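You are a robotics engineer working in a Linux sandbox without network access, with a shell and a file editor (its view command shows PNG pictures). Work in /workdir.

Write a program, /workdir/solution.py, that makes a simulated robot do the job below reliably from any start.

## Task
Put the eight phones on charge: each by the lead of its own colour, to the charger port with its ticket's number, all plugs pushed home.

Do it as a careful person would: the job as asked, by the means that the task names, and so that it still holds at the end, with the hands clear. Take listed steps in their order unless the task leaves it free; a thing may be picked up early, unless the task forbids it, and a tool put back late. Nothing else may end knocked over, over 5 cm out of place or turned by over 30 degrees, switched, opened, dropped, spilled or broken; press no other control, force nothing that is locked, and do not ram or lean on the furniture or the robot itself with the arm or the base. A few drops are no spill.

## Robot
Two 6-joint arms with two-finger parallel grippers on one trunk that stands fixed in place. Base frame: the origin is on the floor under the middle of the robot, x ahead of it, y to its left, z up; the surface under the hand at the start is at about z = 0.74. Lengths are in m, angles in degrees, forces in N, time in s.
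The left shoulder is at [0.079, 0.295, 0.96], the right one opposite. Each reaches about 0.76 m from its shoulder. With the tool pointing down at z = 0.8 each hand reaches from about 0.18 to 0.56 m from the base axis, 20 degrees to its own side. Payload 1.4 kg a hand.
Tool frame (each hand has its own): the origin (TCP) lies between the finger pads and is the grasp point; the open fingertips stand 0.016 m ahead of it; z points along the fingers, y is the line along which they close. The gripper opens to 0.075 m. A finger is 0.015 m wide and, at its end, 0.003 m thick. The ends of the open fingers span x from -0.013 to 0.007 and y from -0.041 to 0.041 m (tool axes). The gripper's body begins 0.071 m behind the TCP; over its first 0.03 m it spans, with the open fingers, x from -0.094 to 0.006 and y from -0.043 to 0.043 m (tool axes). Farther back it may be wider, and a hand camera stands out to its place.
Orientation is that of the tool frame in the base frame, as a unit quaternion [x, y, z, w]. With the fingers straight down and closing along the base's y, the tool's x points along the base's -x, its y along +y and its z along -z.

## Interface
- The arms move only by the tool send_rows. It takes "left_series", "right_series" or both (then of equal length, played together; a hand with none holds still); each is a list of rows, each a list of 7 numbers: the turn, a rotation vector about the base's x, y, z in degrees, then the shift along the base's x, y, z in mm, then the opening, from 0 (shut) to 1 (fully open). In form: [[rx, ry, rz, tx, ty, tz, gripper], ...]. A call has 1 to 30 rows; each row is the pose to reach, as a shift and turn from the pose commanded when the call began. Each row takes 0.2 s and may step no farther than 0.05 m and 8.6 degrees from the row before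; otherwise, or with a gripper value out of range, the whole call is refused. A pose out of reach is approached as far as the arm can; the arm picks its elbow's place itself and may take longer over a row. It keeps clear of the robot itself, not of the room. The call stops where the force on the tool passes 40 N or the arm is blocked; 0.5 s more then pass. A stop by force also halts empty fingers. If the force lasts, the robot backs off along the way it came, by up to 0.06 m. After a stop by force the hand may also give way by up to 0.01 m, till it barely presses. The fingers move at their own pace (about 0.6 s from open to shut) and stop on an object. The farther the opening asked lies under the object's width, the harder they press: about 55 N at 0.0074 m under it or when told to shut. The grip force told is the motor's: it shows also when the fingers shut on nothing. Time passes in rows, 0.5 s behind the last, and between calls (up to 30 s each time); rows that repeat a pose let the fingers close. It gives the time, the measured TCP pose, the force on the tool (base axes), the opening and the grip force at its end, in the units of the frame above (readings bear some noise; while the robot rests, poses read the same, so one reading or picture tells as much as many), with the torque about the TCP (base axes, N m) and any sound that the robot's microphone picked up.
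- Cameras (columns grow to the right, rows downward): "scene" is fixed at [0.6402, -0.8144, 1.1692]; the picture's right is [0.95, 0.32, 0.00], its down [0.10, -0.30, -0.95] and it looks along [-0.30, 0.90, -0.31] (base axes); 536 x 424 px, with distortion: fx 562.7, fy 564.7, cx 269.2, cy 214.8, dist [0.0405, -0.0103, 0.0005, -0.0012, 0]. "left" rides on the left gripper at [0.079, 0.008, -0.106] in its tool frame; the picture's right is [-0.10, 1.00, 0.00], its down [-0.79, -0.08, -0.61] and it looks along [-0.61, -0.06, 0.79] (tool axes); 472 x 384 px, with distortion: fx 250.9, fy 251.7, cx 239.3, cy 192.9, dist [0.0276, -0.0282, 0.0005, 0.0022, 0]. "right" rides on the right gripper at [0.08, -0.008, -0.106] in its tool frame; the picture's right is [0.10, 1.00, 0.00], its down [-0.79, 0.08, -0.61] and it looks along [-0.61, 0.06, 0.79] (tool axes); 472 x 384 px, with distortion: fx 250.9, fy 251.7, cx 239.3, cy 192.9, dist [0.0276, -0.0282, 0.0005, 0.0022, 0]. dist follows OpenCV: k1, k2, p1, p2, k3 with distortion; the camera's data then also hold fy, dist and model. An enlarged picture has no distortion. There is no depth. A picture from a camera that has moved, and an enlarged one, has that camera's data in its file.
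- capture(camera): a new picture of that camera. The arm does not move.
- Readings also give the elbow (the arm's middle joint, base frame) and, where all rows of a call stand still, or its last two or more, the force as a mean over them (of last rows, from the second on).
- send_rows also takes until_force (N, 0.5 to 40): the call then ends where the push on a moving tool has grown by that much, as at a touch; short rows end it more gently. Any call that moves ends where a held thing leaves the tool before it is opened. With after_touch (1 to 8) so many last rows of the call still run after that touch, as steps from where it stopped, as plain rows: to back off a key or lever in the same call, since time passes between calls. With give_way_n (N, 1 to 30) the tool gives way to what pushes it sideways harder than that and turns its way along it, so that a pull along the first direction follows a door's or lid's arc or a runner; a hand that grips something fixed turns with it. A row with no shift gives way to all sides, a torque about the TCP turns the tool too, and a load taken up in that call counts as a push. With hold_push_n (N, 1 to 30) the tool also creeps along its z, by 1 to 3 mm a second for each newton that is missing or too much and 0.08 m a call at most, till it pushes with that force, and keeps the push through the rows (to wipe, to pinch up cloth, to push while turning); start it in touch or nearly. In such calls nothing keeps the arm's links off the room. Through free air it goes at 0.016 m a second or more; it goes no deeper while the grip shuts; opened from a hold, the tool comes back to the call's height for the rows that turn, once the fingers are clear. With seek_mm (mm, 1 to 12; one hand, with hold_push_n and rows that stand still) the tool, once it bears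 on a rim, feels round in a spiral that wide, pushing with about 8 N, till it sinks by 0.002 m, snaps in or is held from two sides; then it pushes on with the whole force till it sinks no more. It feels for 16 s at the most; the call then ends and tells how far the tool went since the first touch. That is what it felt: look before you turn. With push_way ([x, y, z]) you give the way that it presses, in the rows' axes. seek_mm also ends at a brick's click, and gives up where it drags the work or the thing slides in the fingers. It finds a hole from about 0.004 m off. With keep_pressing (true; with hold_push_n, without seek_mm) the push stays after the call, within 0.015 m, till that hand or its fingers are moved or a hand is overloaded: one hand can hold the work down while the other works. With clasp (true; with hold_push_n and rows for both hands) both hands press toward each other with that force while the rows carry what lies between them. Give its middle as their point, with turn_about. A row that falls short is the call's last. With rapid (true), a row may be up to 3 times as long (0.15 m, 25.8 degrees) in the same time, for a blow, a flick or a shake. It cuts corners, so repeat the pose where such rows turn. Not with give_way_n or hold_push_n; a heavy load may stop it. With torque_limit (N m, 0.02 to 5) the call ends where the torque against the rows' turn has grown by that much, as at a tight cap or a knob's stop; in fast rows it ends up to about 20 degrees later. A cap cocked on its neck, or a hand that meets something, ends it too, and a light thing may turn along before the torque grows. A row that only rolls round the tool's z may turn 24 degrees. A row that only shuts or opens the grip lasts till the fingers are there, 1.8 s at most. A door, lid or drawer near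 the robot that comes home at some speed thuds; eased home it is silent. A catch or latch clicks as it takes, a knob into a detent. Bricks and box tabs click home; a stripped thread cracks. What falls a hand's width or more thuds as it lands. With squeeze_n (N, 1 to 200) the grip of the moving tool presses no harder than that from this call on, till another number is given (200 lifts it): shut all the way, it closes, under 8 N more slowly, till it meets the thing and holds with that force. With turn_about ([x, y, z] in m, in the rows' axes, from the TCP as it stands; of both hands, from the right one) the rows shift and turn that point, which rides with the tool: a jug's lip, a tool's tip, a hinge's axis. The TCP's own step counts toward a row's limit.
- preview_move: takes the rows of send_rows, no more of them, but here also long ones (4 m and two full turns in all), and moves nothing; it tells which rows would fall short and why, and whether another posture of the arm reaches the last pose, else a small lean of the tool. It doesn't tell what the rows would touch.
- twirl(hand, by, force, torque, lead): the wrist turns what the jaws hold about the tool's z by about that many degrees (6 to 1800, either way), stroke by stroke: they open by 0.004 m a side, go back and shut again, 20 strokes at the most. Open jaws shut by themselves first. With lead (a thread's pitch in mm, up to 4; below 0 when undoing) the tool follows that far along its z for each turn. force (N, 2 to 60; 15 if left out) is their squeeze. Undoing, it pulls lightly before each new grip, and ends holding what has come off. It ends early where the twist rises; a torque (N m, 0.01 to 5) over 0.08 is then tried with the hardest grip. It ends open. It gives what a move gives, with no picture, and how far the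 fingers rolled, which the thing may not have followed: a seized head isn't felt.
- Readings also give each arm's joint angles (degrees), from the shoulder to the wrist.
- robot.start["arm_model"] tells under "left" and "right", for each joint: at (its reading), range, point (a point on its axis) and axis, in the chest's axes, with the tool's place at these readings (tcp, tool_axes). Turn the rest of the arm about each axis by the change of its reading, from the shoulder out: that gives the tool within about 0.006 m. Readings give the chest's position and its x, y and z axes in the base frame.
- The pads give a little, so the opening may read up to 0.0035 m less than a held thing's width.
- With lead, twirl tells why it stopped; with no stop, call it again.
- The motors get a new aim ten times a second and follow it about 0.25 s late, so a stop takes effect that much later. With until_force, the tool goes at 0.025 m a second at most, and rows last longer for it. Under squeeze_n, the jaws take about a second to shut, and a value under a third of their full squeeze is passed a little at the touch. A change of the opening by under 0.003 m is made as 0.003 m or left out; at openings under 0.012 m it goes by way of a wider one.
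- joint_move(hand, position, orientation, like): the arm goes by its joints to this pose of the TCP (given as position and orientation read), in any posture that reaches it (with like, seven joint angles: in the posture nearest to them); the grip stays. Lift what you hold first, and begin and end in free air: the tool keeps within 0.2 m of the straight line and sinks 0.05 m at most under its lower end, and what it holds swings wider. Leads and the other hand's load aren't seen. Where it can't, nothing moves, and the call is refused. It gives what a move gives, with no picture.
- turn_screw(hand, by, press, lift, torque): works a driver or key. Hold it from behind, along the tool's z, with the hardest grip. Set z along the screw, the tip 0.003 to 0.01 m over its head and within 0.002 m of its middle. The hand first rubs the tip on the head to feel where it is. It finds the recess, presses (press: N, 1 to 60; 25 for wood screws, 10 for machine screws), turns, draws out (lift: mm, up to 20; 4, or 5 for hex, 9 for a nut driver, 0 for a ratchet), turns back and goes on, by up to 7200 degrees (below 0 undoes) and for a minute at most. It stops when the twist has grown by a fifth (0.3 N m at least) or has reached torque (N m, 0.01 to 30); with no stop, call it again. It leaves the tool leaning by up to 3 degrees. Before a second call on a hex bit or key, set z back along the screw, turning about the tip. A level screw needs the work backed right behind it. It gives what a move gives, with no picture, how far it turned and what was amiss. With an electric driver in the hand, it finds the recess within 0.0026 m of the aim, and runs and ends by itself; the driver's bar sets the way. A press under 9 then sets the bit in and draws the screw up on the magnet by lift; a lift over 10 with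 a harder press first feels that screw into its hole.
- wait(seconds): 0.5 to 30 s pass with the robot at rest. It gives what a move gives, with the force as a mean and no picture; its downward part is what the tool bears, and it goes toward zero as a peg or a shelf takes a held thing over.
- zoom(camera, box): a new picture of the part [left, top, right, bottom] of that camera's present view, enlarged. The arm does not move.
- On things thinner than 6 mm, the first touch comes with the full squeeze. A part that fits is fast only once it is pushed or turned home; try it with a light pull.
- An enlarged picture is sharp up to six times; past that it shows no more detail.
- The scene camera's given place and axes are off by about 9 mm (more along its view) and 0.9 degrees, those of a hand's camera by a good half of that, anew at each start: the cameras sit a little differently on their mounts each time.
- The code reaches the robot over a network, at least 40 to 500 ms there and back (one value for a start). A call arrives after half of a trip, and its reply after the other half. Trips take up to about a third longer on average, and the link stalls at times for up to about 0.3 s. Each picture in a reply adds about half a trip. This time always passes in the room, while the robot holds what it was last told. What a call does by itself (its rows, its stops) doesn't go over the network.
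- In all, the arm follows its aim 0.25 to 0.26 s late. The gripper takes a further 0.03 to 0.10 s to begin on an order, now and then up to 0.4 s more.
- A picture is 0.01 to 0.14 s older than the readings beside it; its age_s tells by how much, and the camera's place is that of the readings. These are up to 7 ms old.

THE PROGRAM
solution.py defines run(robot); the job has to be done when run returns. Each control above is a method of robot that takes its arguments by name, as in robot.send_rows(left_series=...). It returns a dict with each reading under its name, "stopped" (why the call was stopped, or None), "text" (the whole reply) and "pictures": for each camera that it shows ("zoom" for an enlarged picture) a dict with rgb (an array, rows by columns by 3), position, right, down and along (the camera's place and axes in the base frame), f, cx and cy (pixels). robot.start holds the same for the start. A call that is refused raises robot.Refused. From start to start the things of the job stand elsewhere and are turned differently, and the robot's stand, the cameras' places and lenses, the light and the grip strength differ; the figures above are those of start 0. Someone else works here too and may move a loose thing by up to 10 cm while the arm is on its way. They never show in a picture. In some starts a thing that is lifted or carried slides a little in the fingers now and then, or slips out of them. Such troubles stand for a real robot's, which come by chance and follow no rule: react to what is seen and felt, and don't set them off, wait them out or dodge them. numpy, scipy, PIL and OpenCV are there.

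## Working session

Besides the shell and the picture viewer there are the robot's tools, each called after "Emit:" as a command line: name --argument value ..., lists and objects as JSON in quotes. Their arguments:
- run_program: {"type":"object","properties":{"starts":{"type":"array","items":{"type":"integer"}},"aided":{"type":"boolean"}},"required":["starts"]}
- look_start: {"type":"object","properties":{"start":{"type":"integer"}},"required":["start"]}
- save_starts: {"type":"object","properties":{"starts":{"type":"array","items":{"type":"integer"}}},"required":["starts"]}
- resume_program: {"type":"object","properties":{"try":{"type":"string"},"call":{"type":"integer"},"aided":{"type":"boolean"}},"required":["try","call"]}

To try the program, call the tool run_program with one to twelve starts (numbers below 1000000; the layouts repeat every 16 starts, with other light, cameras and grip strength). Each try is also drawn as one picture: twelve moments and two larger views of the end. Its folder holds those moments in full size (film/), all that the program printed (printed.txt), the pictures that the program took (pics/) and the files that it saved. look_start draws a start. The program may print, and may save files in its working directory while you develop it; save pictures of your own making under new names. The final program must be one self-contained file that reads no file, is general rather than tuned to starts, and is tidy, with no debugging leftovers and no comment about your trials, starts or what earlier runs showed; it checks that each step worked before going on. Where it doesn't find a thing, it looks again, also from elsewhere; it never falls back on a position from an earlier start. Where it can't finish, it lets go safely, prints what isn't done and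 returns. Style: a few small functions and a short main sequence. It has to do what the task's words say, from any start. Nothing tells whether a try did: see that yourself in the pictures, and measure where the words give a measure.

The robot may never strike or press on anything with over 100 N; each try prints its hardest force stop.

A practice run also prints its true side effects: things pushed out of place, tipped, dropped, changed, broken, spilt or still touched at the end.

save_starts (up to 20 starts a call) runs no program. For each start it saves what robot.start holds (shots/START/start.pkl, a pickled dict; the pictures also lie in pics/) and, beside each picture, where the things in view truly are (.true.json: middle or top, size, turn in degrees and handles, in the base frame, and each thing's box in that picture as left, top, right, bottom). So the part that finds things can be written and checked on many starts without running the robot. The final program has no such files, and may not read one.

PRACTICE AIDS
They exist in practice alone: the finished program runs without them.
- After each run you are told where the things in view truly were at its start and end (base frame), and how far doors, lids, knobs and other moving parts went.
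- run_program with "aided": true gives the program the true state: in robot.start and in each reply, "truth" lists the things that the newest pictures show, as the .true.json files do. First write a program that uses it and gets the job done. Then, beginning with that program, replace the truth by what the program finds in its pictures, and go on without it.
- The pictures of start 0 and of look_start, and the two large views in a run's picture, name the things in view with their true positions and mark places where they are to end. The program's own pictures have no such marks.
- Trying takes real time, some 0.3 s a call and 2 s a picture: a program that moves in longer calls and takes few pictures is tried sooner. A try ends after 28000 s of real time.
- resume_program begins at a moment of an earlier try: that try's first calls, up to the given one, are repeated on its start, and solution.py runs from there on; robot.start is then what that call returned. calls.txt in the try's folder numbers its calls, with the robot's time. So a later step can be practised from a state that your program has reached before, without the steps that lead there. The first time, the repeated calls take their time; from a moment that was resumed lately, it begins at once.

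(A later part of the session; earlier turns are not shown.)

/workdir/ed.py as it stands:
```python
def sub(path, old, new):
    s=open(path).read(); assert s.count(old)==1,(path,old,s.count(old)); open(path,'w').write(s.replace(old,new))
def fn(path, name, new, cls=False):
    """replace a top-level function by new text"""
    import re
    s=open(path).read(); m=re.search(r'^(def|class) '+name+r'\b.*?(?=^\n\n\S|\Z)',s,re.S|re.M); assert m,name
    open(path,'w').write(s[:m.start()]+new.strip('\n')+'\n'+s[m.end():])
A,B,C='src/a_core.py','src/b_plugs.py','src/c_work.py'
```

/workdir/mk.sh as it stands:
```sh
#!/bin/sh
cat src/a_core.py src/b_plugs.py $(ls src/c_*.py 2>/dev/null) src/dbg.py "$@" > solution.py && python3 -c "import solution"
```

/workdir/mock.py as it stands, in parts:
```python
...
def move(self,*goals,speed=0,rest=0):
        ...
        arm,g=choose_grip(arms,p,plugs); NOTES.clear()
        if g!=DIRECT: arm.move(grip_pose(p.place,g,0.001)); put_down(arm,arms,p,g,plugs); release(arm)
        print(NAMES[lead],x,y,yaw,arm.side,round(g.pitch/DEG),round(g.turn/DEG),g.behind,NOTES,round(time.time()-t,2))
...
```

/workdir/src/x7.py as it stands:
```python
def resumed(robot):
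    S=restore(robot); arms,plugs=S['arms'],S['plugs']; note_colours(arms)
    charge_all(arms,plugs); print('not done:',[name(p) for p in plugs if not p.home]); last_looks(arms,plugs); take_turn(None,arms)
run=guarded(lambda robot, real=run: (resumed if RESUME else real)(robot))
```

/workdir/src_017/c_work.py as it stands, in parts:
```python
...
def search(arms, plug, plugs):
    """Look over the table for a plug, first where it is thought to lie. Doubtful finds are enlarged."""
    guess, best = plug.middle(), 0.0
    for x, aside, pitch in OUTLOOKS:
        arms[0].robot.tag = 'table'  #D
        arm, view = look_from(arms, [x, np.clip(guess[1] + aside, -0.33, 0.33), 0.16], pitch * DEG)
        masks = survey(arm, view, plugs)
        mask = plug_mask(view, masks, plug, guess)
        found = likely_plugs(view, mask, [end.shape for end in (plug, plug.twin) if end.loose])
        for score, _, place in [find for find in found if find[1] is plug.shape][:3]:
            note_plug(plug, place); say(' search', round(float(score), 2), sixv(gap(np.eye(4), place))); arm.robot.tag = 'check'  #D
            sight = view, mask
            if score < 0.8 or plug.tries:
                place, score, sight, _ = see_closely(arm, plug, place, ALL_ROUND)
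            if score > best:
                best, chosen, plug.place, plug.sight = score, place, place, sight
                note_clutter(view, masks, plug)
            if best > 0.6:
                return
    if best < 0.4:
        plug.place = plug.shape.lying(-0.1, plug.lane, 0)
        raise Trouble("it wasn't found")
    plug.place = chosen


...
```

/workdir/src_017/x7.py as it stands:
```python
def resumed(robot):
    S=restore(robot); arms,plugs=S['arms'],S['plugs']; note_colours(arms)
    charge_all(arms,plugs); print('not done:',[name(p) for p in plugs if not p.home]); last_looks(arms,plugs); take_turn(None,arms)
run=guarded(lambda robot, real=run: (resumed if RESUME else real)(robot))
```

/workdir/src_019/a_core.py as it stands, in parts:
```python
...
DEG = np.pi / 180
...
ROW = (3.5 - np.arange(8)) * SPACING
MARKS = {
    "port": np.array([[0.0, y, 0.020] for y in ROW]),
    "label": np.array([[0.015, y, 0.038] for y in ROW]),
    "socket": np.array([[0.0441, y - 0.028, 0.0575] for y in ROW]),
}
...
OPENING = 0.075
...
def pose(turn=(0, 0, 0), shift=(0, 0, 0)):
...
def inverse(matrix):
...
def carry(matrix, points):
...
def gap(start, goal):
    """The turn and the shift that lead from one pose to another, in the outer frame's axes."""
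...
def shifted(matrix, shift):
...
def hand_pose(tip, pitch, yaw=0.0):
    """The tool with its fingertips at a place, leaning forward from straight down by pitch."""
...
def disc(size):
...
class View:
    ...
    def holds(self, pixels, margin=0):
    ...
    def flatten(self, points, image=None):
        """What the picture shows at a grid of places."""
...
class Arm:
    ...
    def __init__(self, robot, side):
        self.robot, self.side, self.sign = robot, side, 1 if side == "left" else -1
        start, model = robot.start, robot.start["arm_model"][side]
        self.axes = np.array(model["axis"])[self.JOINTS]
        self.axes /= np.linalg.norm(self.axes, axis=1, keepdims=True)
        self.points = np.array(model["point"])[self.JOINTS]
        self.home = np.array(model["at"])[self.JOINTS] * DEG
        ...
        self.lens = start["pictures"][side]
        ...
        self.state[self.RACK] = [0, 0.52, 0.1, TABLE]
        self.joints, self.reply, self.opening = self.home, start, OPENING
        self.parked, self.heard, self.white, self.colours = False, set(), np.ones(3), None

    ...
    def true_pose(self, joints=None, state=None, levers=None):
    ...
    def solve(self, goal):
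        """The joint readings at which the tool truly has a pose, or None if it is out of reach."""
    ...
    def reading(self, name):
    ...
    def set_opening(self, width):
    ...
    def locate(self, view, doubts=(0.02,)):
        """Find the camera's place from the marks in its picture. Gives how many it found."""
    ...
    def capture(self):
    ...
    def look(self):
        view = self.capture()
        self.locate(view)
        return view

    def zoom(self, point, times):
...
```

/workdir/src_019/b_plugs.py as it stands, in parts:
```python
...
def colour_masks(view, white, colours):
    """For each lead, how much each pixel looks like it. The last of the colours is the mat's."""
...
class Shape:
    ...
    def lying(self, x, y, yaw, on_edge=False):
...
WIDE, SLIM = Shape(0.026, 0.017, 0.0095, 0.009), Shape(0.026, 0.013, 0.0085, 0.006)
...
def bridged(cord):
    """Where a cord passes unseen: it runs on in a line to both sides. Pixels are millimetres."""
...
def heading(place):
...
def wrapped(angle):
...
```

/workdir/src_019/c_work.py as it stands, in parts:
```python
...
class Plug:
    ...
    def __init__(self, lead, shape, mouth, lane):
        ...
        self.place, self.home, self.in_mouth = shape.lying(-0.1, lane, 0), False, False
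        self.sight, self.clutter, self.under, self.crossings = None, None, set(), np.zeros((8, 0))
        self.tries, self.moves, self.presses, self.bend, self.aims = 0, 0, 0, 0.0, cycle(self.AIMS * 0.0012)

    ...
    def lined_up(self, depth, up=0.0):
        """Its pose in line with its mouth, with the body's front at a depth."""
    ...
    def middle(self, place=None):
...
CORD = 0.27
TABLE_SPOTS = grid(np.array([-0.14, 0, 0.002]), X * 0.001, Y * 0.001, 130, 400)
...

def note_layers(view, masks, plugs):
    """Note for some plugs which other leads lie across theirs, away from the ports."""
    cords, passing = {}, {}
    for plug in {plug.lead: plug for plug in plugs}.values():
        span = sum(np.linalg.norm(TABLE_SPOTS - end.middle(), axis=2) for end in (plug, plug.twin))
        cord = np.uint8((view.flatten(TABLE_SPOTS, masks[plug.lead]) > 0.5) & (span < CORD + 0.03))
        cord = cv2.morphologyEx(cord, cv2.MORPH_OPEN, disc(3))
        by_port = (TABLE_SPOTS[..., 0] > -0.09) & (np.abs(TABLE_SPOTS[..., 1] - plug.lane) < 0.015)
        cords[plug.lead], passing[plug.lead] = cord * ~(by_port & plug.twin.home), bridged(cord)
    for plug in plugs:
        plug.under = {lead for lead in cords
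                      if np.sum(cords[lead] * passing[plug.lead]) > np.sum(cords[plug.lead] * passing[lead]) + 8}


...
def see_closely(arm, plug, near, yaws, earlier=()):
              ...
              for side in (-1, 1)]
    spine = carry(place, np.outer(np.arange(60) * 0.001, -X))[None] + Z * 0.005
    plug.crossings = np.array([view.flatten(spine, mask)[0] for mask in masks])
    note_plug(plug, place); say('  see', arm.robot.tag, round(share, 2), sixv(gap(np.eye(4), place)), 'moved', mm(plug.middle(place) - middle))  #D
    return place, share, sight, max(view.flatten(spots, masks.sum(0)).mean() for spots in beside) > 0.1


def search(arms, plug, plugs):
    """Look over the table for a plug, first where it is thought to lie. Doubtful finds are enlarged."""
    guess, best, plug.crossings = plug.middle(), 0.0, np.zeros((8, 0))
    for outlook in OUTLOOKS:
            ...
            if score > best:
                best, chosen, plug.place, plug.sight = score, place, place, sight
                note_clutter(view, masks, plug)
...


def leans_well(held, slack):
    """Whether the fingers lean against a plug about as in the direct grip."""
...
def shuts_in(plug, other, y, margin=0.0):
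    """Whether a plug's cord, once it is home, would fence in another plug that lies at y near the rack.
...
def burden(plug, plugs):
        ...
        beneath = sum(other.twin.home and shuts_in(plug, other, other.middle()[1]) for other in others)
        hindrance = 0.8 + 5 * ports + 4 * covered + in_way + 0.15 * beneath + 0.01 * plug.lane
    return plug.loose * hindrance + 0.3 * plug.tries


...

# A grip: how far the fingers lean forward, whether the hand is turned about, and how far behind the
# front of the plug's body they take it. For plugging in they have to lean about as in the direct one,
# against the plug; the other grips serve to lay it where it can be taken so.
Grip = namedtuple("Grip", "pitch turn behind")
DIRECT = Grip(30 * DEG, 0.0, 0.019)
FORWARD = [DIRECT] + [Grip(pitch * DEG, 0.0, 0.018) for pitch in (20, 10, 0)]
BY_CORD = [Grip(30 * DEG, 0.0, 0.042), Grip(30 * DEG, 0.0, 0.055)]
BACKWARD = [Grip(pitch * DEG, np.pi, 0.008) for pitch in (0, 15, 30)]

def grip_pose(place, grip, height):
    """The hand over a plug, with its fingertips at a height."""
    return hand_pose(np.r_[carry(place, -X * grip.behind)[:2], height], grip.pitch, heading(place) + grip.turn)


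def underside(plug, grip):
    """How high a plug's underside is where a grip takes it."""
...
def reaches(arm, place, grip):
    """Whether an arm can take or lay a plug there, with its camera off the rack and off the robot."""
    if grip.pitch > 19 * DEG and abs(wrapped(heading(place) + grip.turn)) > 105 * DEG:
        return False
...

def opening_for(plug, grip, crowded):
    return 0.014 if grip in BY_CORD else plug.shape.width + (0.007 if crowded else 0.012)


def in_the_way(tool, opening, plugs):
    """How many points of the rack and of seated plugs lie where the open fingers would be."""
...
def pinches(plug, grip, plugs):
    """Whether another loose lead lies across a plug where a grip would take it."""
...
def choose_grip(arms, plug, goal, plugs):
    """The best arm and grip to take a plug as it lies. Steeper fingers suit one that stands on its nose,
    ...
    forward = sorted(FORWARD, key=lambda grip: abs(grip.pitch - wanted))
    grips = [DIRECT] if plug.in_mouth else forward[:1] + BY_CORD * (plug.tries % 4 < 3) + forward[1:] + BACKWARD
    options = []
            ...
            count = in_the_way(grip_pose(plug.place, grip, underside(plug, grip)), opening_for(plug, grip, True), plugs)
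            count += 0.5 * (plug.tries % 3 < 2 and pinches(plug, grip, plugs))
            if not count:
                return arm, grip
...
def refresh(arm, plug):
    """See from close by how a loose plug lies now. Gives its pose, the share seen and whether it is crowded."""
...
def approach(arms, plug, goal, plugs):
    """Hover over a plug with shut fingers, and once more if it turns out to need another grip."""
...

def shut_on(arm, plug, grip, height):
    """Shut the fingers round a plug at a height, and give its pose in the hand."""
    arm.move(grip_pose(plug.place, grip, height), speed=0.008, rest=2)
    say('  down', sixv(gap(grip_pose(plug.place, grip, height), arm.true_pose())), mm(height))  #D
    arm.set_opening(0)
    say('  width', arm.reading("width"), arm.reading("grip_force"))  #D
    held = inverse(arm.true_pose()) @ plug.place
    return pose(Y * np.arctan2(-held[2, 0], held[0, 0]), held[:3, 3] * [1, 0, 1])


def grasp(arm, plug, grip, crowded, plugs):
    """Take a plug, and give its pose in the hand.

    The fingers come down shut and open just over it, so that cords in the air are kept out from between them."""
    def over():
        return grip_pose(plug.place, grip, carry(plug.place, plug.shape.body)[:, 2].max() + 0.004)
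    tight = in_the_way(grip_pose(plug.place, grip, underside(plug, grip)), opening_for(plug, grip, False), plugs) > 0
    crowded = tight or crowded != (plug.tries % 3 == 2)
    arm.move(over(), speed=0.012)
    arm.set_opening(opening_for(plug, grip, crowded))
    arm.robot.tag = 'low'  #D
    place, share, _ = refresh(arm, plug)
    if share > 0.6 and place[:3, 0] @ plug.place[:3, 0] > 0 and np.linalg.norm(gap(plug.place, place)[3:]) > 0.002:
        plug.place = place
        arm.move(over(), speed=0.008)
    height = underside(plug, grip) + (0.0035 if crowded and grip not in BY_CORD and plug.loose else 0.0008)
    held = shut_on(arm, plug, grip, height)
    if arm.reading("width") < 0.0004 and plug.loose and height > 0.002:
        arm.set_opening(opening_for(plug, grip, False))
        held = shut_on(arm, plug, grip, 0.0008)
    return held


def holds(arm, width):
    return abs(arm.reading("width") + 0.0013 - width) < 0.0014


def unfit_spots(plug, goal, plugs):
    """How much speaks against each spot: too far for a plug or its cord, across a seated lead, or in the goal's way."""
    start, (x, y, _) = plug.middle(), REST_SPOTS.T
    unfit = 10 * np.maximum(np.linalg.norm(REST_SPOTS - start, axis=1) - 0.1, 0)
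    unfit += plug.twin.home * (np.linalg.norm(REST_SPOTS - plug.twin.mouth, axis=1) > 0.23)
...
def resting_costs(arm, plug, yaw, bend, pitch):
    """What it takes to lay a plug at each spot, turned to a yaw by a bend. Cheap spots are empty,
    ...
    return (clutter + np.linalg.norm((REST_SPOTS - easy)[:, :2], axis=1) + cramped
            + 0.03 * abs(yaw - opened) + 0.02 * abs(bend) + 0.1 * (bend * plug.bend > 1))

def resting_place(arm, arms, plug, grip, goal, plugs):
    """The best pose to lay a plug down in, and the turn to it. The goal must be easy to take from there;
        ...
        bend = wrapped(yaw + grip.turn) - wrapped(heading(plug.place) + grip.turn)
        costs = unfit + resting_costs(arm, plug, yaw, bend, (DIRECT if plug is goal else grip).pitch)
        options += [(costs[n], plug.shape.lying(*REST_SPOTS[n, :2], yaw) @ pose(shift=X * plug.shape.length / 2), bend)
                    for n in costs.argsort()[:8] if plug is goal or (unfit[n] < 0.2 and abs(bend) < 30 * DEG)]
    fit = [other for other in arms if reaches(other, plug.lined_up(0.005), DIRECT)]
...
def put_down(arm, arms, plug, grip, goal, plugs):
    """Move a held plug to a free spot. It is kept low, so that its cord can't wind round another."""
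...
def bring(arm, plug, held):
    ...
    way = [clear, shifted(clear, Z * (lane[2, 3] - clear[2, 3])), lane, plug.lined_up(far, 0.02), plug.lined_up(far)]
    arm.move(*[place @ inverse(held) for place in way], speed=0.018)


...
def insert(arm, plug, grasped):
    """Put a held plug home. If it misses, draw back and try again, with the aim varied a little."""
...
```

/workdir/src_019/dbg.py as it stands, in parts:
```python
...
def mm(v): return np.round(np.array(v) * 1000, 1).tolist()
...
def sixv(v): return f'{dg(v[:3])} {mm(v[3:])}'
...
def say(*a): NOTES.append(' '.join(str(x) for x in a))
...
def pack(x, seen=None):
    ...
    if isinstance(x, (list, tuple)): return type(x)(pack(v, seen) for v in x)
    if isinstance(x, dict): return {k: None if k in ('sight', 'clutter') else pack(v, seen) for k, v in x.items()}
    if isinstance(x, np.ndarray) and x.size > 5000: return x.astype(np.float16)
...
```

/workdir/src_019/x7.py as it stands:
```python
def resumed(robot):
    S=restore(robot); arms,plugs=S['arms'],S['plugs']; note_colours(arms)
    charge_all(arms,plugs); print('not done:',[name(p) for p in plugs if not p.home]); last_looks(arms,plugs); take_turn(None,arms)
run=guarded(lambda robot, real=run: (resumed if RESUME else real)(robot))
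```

```bash
cd /workdir; cat > /tmp/e1.py <<'EOF'
from ed import *
# 1. layers
fn(C,'note_layers','''
def note_layers(view, masks, plugs):
    """Note for some plugs which other leads lie across theirs."""
    cords, passing = {}, {}
    for plug in {plug.lead: plug for plug in plugs}.values():
        span = sum(np.linalg.norm(TABLE_SPOTS - end.middle(), axis=2) for end in (plug, plug.twin))
        cord = np.uint8((view.flatten(TABLE_SPOTS, masks[plug.lead]) > 0.5) & (span < CORD + 0.03))
        cords[plug.lead] = cv2.morphologyEx(cord, cv2.MORPH_OPEN, disc(3))
        passing[plug.lead] = bridged(cords[plug.lead])
    for plug in plugs:
        plug.under = plug.under - set(cords) | {
            lead for lead in cords if np.sum(cords[lead] * passing[plug.lead]) > np.sum(cords[plug.lead] * passing[lead]) + 8}
''')
# 5. crossings
sub(C,"self.sight, self.clutter, self.under, self.crossings = None, None, set(), np.zeros((8, 0))","self.sight, self.from_above, self.clutter, self.under = None, None, None, set()")
sub(C,'''    spine = carry(place, np.outer(np.arange(60) * 0.001, -X))[None] + Z * 0.005
    plug.crossings = np.array([view.flatten(spine, mask)[0] for mask in masks])
''','')
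sub(C,"guess, best, plug.crossings = plug.middle(), 0.0, np.zeros((8, 0))","guess, best = plug.middle(), 0.0")
sub(C,"best, chosen, plug.place, plug.sight = score, place, place, sight","best, chosen, plug.place, plug.sight, plug.from_above = score, place, place, sight, (view, masks)")
fn(C,'pinches','''
def run_up(arm, plug, grip):
    """The shift that takes the fingers behind any other lead that passes over a plug.

    Such a lead shows at the same place in the upright plane through the plug, from above and from the hand."""
    forward = carry(pose(Z * heading(plug.place)), X)
    behind, height = np.meshgrid(np.arange(56) * 0.001, np.arange(8, 46) * 0.001)
    plane = plug.place[:3, 3] * [1, 1, 0] - behind[..., None] * forward + height[..., None] * Z
    sights = [plug.from_above, (arm.view, colour_masks(arm.view, arm.white, arm.colours))]
    layers = np.min([[view.flatten(plane, mask) for mask in masks] for view, masks in sights], axis=0)
    crossed = np.max([cv2.blur(layer, (5, 5)) for layer in np.delete(layers, plug.lead, 0)], axis=0) > 0.45
    needed = behind + 0.014 + height * np.tan(37 * DEG - grip.pitch) - grip.behind
    back = -forward * needed[crossed].max(initial=0)
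    if crossed.any(): say('  crossed', mm(behind[crossed].mean()), mm(height[crossed].mean()), crossed.sum(), mm(np.linalg.norm(back)), reaches(arm, shifted(plug.place, back), grip))  #D
    return back * reaches(arm, shifted(plug.place, back), grip)
''')
sub(A,'''        view = self.capture()
        self.locate(view)
        return view
''','''        self.view = self.capture()
        self.locate(self.view)
        return self.view
''')
sub(A,"self.joints, self.reply, self.opening = self.home, start, OPENING","self.joints, self.reply, self.opening, self.view = self.home, start, OPENING, None")
# 2./4. grips
sub(C,'''# A grip: how far the fingers lean forward, whether the hand is turned about, and how far behind the
# front of the plug's body they take it.''','''# A grip: how far the fingers lean forward, how far the hand is turned against the plug, and how far behind
# the front of its body they take it.''')
sub(C,'''BY_CORD = [''','''SKEWED = [Grip(pitch * DEG, turn * DEG, 0.018) for turn in (18, -18, 33, -33) for pitch in (10, 0)]
BY_CORD = [''')
fn(C,'grip_pose','''
def grip_pose(place, grip, height):
    """The hand over a plug, with its fingertips at a height and their middle over its axis."""
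    tip = carry(place, -X * grip.behind) - carry(pose(Z * heading(place)), Y * 0.0045 * np.sin(grip.turn))
    return hand_pose(np.r_[tip[:2], height], grip.pitch, heading(place) + grip.turn)
''')
fn(C,'opening_for','''
def opening_for(plug, grip, crowded):
    return 0.014 if grip in BY_CORD else plug.shape.width + (0.007 if crowded else 0.012) + 0.018 * abs(np.sin(grip.turn))
''')
sub(C,"forward[:1] + BY_CORD * (plug.tries % 4 < 3) + forward[1:] + BACKWARD","forward + SKEWED + BY_CORD * (plug.tries % 4 < 3) + BACKWARD")
sub(C,"            count += 0.5 * (plug.tries % 3 < 2 and pinches(plug, grip, plugs))\n","")
fn(C,'shut_on','''
def shut_on(arm, plug, grip, height):
    """Shut the fingers round a plug at a height, and give its pose in the hand. Skewed fingers turn it their way."""
    arm.move(grip_pose(plug.place, grip, height), speed=0.008, rest=2)
    say('  down', sixv(gap(grip_pose(plug.place, grip, height), arm.true_pose())), mm(height))  #D
    arm.set_opening(0)
    say('  width', arm.reading("width"), arm.reading("grip_force"))  #D
    held = inverse(arm.true_pose()) @ plug.place
    return pose(Y * np.arctan2(-held[2, 0], held[0, 0]), held[:3, 3] * [1, 0, 1])
''')
fn(C,'grasp','''
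def grasp(arm, plug, grip, crowded, plugs):
    """Take a plug, and give its pose in the hand.

    The fingers come down shut and open just over it, so that cords in the air are kept out from between them.
    Where one passes over the plug, they come down behind it, slide in under it, and draw the plug out."""
    def over(height=None):
        height = height or carry(plug.place, plug.shape.body)[:, 2].max() + 0.004
        return shifted(grip_pose(plug.place, grip, height), back)
    back = run_up(arm, plug, grip) if grip in FORWARD and plug.loose and plug.tries % 4 < 3 else np.zeros(3)
    tight = in_the_way(grip_pose(plug.place, grip, underside(plug, grip)), opening_for(plug, grip, False), plugs) > 0
    crowded = tight or crowded != (plug.tries % 3 == 2)
    arm.move(*[grip_pose(plug.place, grip, 0.06), over(0.06)] * back.any(), over(), speed=0.012)
    arm.set_opening(opening_for(plug, grip, crowded))
    arm.robot.tag = 'low'  #D
    place, share, _ = refresh(arm, plug)
    if share > 0.6 and place[:3, 0] @ plug.place[:3, 0] > 0 and np.linalg.norm(gap(plug.place, place)[3:]) > 0.002:
        plug.place = place
        arm.move(over(), speed=0.008)
    if back.any():
        arm.move(over(underside(plug, grip) + 0.0045), grip_pose(plug.place, grip, underside(plug, grip) + 0.0045), speed=0.008)
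    height = underside(plug, grip) + (-0.001 if grip in BY_CORD else 0.0035 if crowded and plug.loose else 0.0008)
    held = shut_on(arm, plug, grip, height)
    if arm.reading("width") < 0.0004 and plug.loose and height > 0.002:
        arm.set_opening(opening_for(plug, grip, False))
        held = shut_on(arm, plug, grip, 0.0008)
    if back.any():
        arm.move(over(height + 0.002), speed=0.008)
        plug.place = shifted(plug.place, back)
    return held
''')
sub(C,"    arm.move(*[place @ inverse(held) for place in way], speed=0.018)\n",
"    tools = [place @ inverse(held) for place in way]\n    arm.move(*[tool for tool in tools[:-1] if arm.solve(tool) is not None], tools[-1], speed=0.018)\n")
fn(C,'handle','''
def regrip(arm, plug):
    """Loosen the fingers round a plug that rests on the table, so that its cord can't swing it away,
    and take it anew in the direct grip."""
    arm.set_opening(plug.shape.width + 0.003)
    arm.move(grip_pose(plug.place, DIRECT, 0.002), speed=0.008)
    arm.robot.tag = 'regrip'  #D
    place, share, _ = refresh(arm, plug)
    if share > 0.45 and place[:3, 0] @ plug.place[:3, 0] > 0:
        plug.place = place
    return shut_on(arm, plug, DIRECT, 0.0008)


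def handle(arms, plug, goal, plugs):
    """Take a plug and put it home. If it isn't to go in, or won't as it is held, lay it down anew."""
    arm, grip, crowded = approach(arms, plug, goal, plugs)
    held = grasp(arm, plug, grip, crowded, plugs)
    if grip in SKEWED:
        plug.place, grip = arm.true_pose() @ held, grip._replace(turn=0.0)
    try:
        if plug is goal and grip in FORWARD and holds(arm, plug.shape.width) and reaches(arm, plug.lined_up(0.005), DIRECT):
            if plug.loose and not leans_well(held, 9.5 * DEG):
                put_down(arm, arms, plug, grip, goal, plugs)
                held, grip = regrip(arm, plug), DIRECT
            insert(arm, plug, held)
    finally:
        if plug.loose and not arm.opening and (grip in BY_CORD or arm.reading("width") > 0.005):
            put_down(arm, arms, plug, grip, goal, plugs)
''')
sub(C,'''        costs = unfit + resting_costs(arm, plug, yaw, bend, (DIRECT if plug is goal else grip).pitch)
''','''        # Held from the front, a plug can't be turned all the way, and its cord will turn it back a little.
        costs = unfit + resting_costs(arm, plug, yaw, bend, (DIRECT if plug is goal else grip).pitch) + 0.3 * abs(yaw) * (grip in BACKWARD)
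''')
sub(C,'''        hindrance = 0.8 + 5 * ports + 4 * covered + in_way + 0.15 * beneath + 0.01 * plug.lane
''','''        above = sum(other.shape is SLIM and shuts_in(other, plug, plug.middle()[1]) for other in others)
        hindrance = 0.9 + 5 * ports + 4 * covered + in_way + 0.1 * (beneath - above) + 0.01 * plug.lane
''')
EOF
python3 /tmp/e1.py && sed -i "s/k in ('sight', 'clutter')/k in ('sight', 'clutter', 'from_above')/" src/dbg.py && ./mk.sh src/x7.py && python3 t8.py; cat mock.py | head -50
```

```text
018_start38 bluS>bluW[-54.0, 268.3]G10->([-60.0, 240.0], -20) bluW pinW whiW purW yelW pinS redW yelS greW greS whiS redS bluS oraW purS oraS
018_start39 bluS>bluW[-81.0, 267.1]G10->([-110.0, 270.0], 0) bluW redS>redW[-69.0, 178.1]G10->([-70.0, 140.0], -25) redW pinW oraW yelW greW yelS redS bluS whiW greS/G20,0.018 [-127.2, 67.7] purS>purW[-36.0, -202.7]G10->([-60.0, -250.0], -25) purW oraS purS pinS whiS
018_start33 bluW pinW whiW purW oraW pinS oraS purS redW yelW greW greS yelS whiS bluS redS
018_start41 bluW pinW whiW purW oraW pinS oraS purS greW>redW[-43.0, 195.8]G10->([-110.0, 220.0], 20) redW/G20,0.018 [-140.8, 259.2] redS/G20,0.018 [-57.4, 86.6] greS>yelW[-56.0, 157.8]G10->([-70.0, 80.0], -25) yelW yelS greW greS whiS bluS
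from off import *
import time
L=load('014_start12'); C,W=colours_of(L)
class Rob:
    Refused=KeyError; tag=''; t=0; n=0
    def __init__(s): s.start=fake(12).start; s.arms=[]
r=Rob(); arms=[Arm(r,x) for x in('left','right')]; r.arms=arms
for a in arms:
    p=[p for p in L if p['side']==a.side][-1]; a.state=p['state']; a.colours=C; a.white=W[a.side]
def move(self,*goals,speed=0,rest=0):
    for g in goals: self.joints=self.reach(g)
Arm.move=move; Arm.set_opening=lambda s,w:None
Arm.reading=lambda s,n: np.array(0.0117)
ports=[1,2,0,5,3,4,7,6]
wides=[Plug(l,WIDE,MARKS['port'][ports[l]],ROW[ports[l]]) for l in range(8)]; slims=[Plug(l,SLIM,MARKS['socket'][l],ROW[ports[l]]) for l in range(8)]
for w,s in zip(wides,slims): w.twin,s.twin=s,w; w.home=True; w.place=w.lined_up(0)
plugs=wides+slims
if __name__=='__main__':
  print(inverse(arms[0].base())[:3,3])
  for lead,x,y,yaw in [(2,-0.008,0.268,10),(2,-0.008,0.245,0),(2,-0.02,0.28,0),(0,-0.17,0.2,0),(0,-0.2,0.2,10),(1,-0.2,0.05,215),(1,-0.11,0.05,180),(1,-0.1,0.05,110),(1,-0.1,0.05,-115),(6,-0.1,-0.3,170),(6,-0.015,-0.36,-60),(3,-0.1,-0.1,130),(2,-0.1,0.3,-150),(2,-0.1,0.35,90),(4,-0.02,0.08,80)]:
    p=slims[lead]; p.place=SLIM.lying(x,y,yaw*DEG); t=time.time()
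    try:
        arm,g=choose_grip(arms,p,plugs); NOTES.clear()
        if g!=DIRECT: arm.move(grip_pose(p.place,g,0.001)); put_down(arm,arms,p,g,plugs); release(arm)
        print(NAMES[lead],x,y,yaw,arm.side,round(g.pitch/DEG),round(g.turn/DEG),g.behind,NOTES,round(time.time()-t,2))
    except Trouble as e: print(NAMES[lead],x,y,yaw,e)
    p.bend=0
  for rx in (0.45,0.53):
   for ry in (0.08,0.185):
    for a in arms: a.state[a.RACK][1:3]=rx,ry
    Arm.look=lambda s:None
    bad=[]
    for x,aside,pitch in OUTLOOKS+[(-0.035,0,15)]:
        for y in (-0.33,-0.2,-0.1,0,0.2,0.33):
            try: a,_=look_from(arms,[x,y,0.16 if x<-0.04 else 0.13],pitch*DEG); pp=round(np.arcsin(-a.true_pose()[2,0])/DEG)
            except Trouble: pp=None
            if pp!=pitch: bad.append((x,y,pitch,pp))
    print(rx,ry,bad)
```

```bash
cd /workdir; cat > t10.py <<'EOF'
from mock import *
for y in (0.3,0.2,0.1,0,-0.1,-0.2,-0.3):
  for x in (-0.06,-0.13):
    out=[]
    for yaw in (100,120,140,160,180,-160,-140,-120,-100):
        p=slims[2]; p.place=SLIM.lying(0,0,yaw*DEG)@pose(shift=X*0.013); p.place=shifted(p.place,[x,y,0]); p.clutter=np.zeros(TABLE_SPOTS.shape[:2],np.float32); p.mouth=MARKS['socket'][int(np.abs(ROW-y).argmin())]; p.twin.mouth=MARKS['port'][int(np.abs(ROW-y).argmin())]
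        try:
            arm,g=choose_grip(arms,p,p,[p]); s=f"{arm.side[0]}{g.pitch/DEG:.0f}/{g.turn/DEG:.0f}{'c' if g in BY_CORD else ''}"
            if g in SKEWED: p.place=p.place@pose(Z*g.turn); g=g._replace(turn=0.0)
            if g!=DIRECT: rp=resting_place(arm,arms,p,g,p,[p]); s+=f">{rp and round(heading(rp[0])/DEG)}{'' if rp and reaches(arm,rp[0],DIRECT) else '!'}"
        except Trouble as e: s='--'
        out.append(f'{s:14}')
    print(f'{x:5} {y:5}',''.join(out))
EOF
python3 t10.py
```

```text
-0.06   0.3 l30/0         l10/0>90      l10/-18>90    l10/-33>90    l0/180>-60    l0/180>-60    l0/33>-90     l10/18>-90    l10/0>-90     
-0.13   0.3 l30/0         l10/0>60      l10/-18>60    l10/-33>75    l0/180>-60    l0/180>-60    l0/33>-45     l0/18>-45     l10/0>-45     
-0.06   0.2 l30/0         l10/-18>102   l10/-33>90    l0/180>-75    l0/180>-75    l0/180>-75    l0/18>-90     l0/0>-90      l30/0         
-0.13   0.2 l30/0         l10/-18>45    l10/-33>45    l0/180>75     l0/180>-75    l0/180>-75    l0/18>-60     l0/0>-60      l30/0         
-0.06   0.1 l0/0>90       l0/-18>90     l0/180>45     l0/180>60     l0/180>60     l10/33>-90    l10/18>-90    l10/0>-90     l30/0         
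-0.13   0.1 l0/0>45       l0/-18>45     l0/180>45     l0/180>60     l0/180>60     l10/33>-75    l0/0>-75      l10/0>-60     l30/0         
-0.06     0 r30/0         l10/-33>75    l0/180>30     l0/180>45     l0/33>-90     l10/18>-90    l10/0>-90     l10/0>-90     l30/0         
-0.13     0 r30/0         r0/33>-75!    r0/18>-75!    r0/0>-75!     r0/-18>-75!   l10/18>-75    l10/0>-75     l10/0>-60     l30/0         
-0.06  -0.1 r30/0         r10/0>90      r10/0>90      r10/-18>90    l10/33>-45    l10/18>-45    l10/0>-45     l10/0>-45     l30/0         
-0.13  -0.1 r30/0         r10/0>60      r10/0>90      r0/0>-30      l0/18>30      l10/0>-30     l10/0>-60     l10/0>-60     l30/0         
-0.06  -0.2 r30/0         r10/0>90      r10/0>90      r10/-18>90    r0/180>-45    r0/180>-45    r0/180>-45    r10/33>-75    r10/18>-75    
-0.13  -0.2 r30/0         r10/0>60      r10/0>75      r10/-18>75    l0/18>75!     l0/0>75!      l0/-18>75!    r0/33>-30     l30/0         
-0.06  -0.3 r30/0         r10/0>90      r10/-18>90    r10/-33>90    r0/180>-60    r0/180>-45    r0/180>-45    r10/18>-90    r10/0>-90     
-0.13  -0.3 r30/0         r10/0>60      r10/-18>60    r10/-33>75    r0/180>-60    r0/180>-60    r0/180>-45    r0/18>-45     r10/0>-45     
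```

```bash
cd /workdir; cat > /tmp/e2.py <<'EOF'
from ed import *
sub(C,"    if grip.pitch > 19 * DEG and abs(wrapped(heading(place) + grip.turn)) > 105 * DEG:","    if abs(wrapped(heading(place) + grip.turn)) > (105 if grip.pitch > 19 * DEG else 155) * DEG:")
sub(C,"for n in costs.argsort()[:8] if","for n in costs.argsort()[np.arange(11) ** 2] if")
sub(C,"+ 0.03 * abs(yaw - opened) + 0.02 * abs(bend) + 0.1","+ 0.03 * abs(yaw - opened) + 0.015 * bend ** 2 + 0.1")
EOF
python3 /tmp/e2.py; time python3 t10.py;  python3 t8.py; ./mk.sh src/x7.py; cp -r src src_020
```

```text
-0.06   0.3 l30/0         l10/0>90      l10/-18>90    l10/-33>90    l0/180>-60    l0/180>-45    l0/33>-90     l10/18>-90    l10/0>-90     
-0.13   0.3 l30/0         l10/0>60      l10/-18>60    l10/-33>75    l0/180>-60    l0/180>-60    l0/33>-45     l0/18>-45     l10/0>-45     
-0.06   0.2 l30/0         l10/-18>102   l10/-33>90    l0/180>60     l0/180>-60    l0/180>-60    l0/18>-90     l0/0>-90      l30/0         
-0.13   0.2 l30/0         l10/-18>45    l10/-33>45    l0/180>60     l0/180>-75    l0/180>-75    l0/18>-60     l0/0>-60      l30/0         
-0.06   0.1 l0/0>75       l0/-18>90     l0/180>45     l0/180>45     l0/180>45     l10/33>-90    l10/18>-90    l10/0>-90     l30/0         
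-0.13   0.1 l0/0>45       l0/-18>45     l0/180>45     l0/180>45     l0/180>60     l10/33>-75    l0/0>-90      l10/0>-60     l30/0         
-0.06     0 r30/0         l10/-33>75    l0/180>30     l0/180>30     l0/33>-90     l10/18>-90    l10/0>-90     l10/0>-90     l30/0         
-0.13     0 r30/0         r0/33>-60!    l0/180>30     l0/180>30     l10/33>-90    l10/18>-90    l10/0>-90     l10/0>-60     l30/0         
-0.06  -0.1 r30/0         r10/0>90      r10/0>90      r10/-18>90    l10/33>-60    l10/18>-60    l10/0>-60     l10/0>-45     l30/0         
-0.13  -0.1 r30/0         r10/0>60      r10/0>90      r10/-18>90    l10/33>-60    l10/18>-45    l10/0>-45     l10/0>-45     l30/0         
-0.06  -0.2 r30/0         r10/0>90      r10/0>90      r10/-18>90    r0/180>-45    r0/180>-30    r0/180>-30    r10/33>-75    r10/18>-75    
-0.13  -0.2 r30/0         r10/0>60      r10/0>90      r10/-18>90    r10/-33>90    r0/180>-30    r0/180>-30    r0/33>-30     l30/0         
-0.06  -0.3 r30/0         r10/0>90      r10/-18>90    r10/-33>90    r0/180>-45    r0/180>-45    r0/180>-45    r10/18>-90    r10/0>-90     
-0.13  -0.3 r30/0         r10/0>60      r10/-18>60    r10/-33>75    r0/180>-45    r0/180>-60    r0/180>-45    r0/18>-45     r10/0>-45     
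018_start38 bluS>bluW[-54.0, 268.3]G10->([-60.0, 240.0], -20) bluW pinW whiW purW yelW pinS redW yelS greW greS whiS redS bluS oraW purS oraS
018_start39 bluS>bluW[-81.0, 267.1]G10->([-110.0, 240.0], -30) bluW redS>redW[-69.0, 178.1]G10->([-70.0, 140.0], -25) redW pinW oraW yelW greW yelS redS bluS whiW greS/G20,0.018 [-127.2, 67.7] purS>purW[-36.0, -202.7]G10->([-60.0, -250.0], -25) purW oraS purS pinS whiS
018_start33 bluW pinW whiW purW oraW pinS oraS purS redW yelW greW greS yelS whiS bluS redS
018_start41 bluW pinW whiW purW oraW pinS oraS purS greW>redW[-43.0, 195.8]G10->([-110.0, 220.0], 20) redW/G20,0.018 [-140.8, 259.2] redS/G20,0.018 [-57.4, 86.6] greS>yelW[-56.0, 157.8]G10->([-70.0, 80.0], -25) yelW yelS greW greS whiS bluS
real	0m22.355s
user	0m22.466s
sys	0m0.072s
```

```bash
cd /workdir; cat > /tmp/e3.py <<'EOF'
from ed import *
sub(C,"    grips = [DIRECT] if plug.in_mouth else forward + SKEWED +","    skewed = [grip for grip in SKEWED if abs(wrapped(heading(plug.place) + grip.turn)) < abs(heading(plug.place))]\n    grips = [DIRECT] if plug.in_mouth else forward + skewed +")
EOF
python3 /tmp/e3.py; python3 t10.py | sed -n 7,10p; ./mk.sh src/x7.py; cp src/*.py src_020/
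```

```text
-0.06     0 r30/0         l10/-33>75    l0/180>30     l0/180>30     l0/33>-90     l10/18>-90    l10/0>-90     l10/0>-90     l30/0         
-0.13     0 r30/0         l0/-33>30     l0/180>30     l0/180>30     l10/33>-90    l10/18>-90    l10/0>-90     l10/0>-60     l30/0         
-0.06  -0.1 r30/0         r10/0>90      r10/0>90      r10/-18>90    l10/33>-60    l10/18>-60    l10/0>-60     l10/0>-45     l30/0         
-0.13  -0.1 r30/0         r10/0>60      r10/0>90      r10/-18>90    l10/33>-60    l10/18>-45    l10/0>-45     l10/0>-45     l30/0         
```

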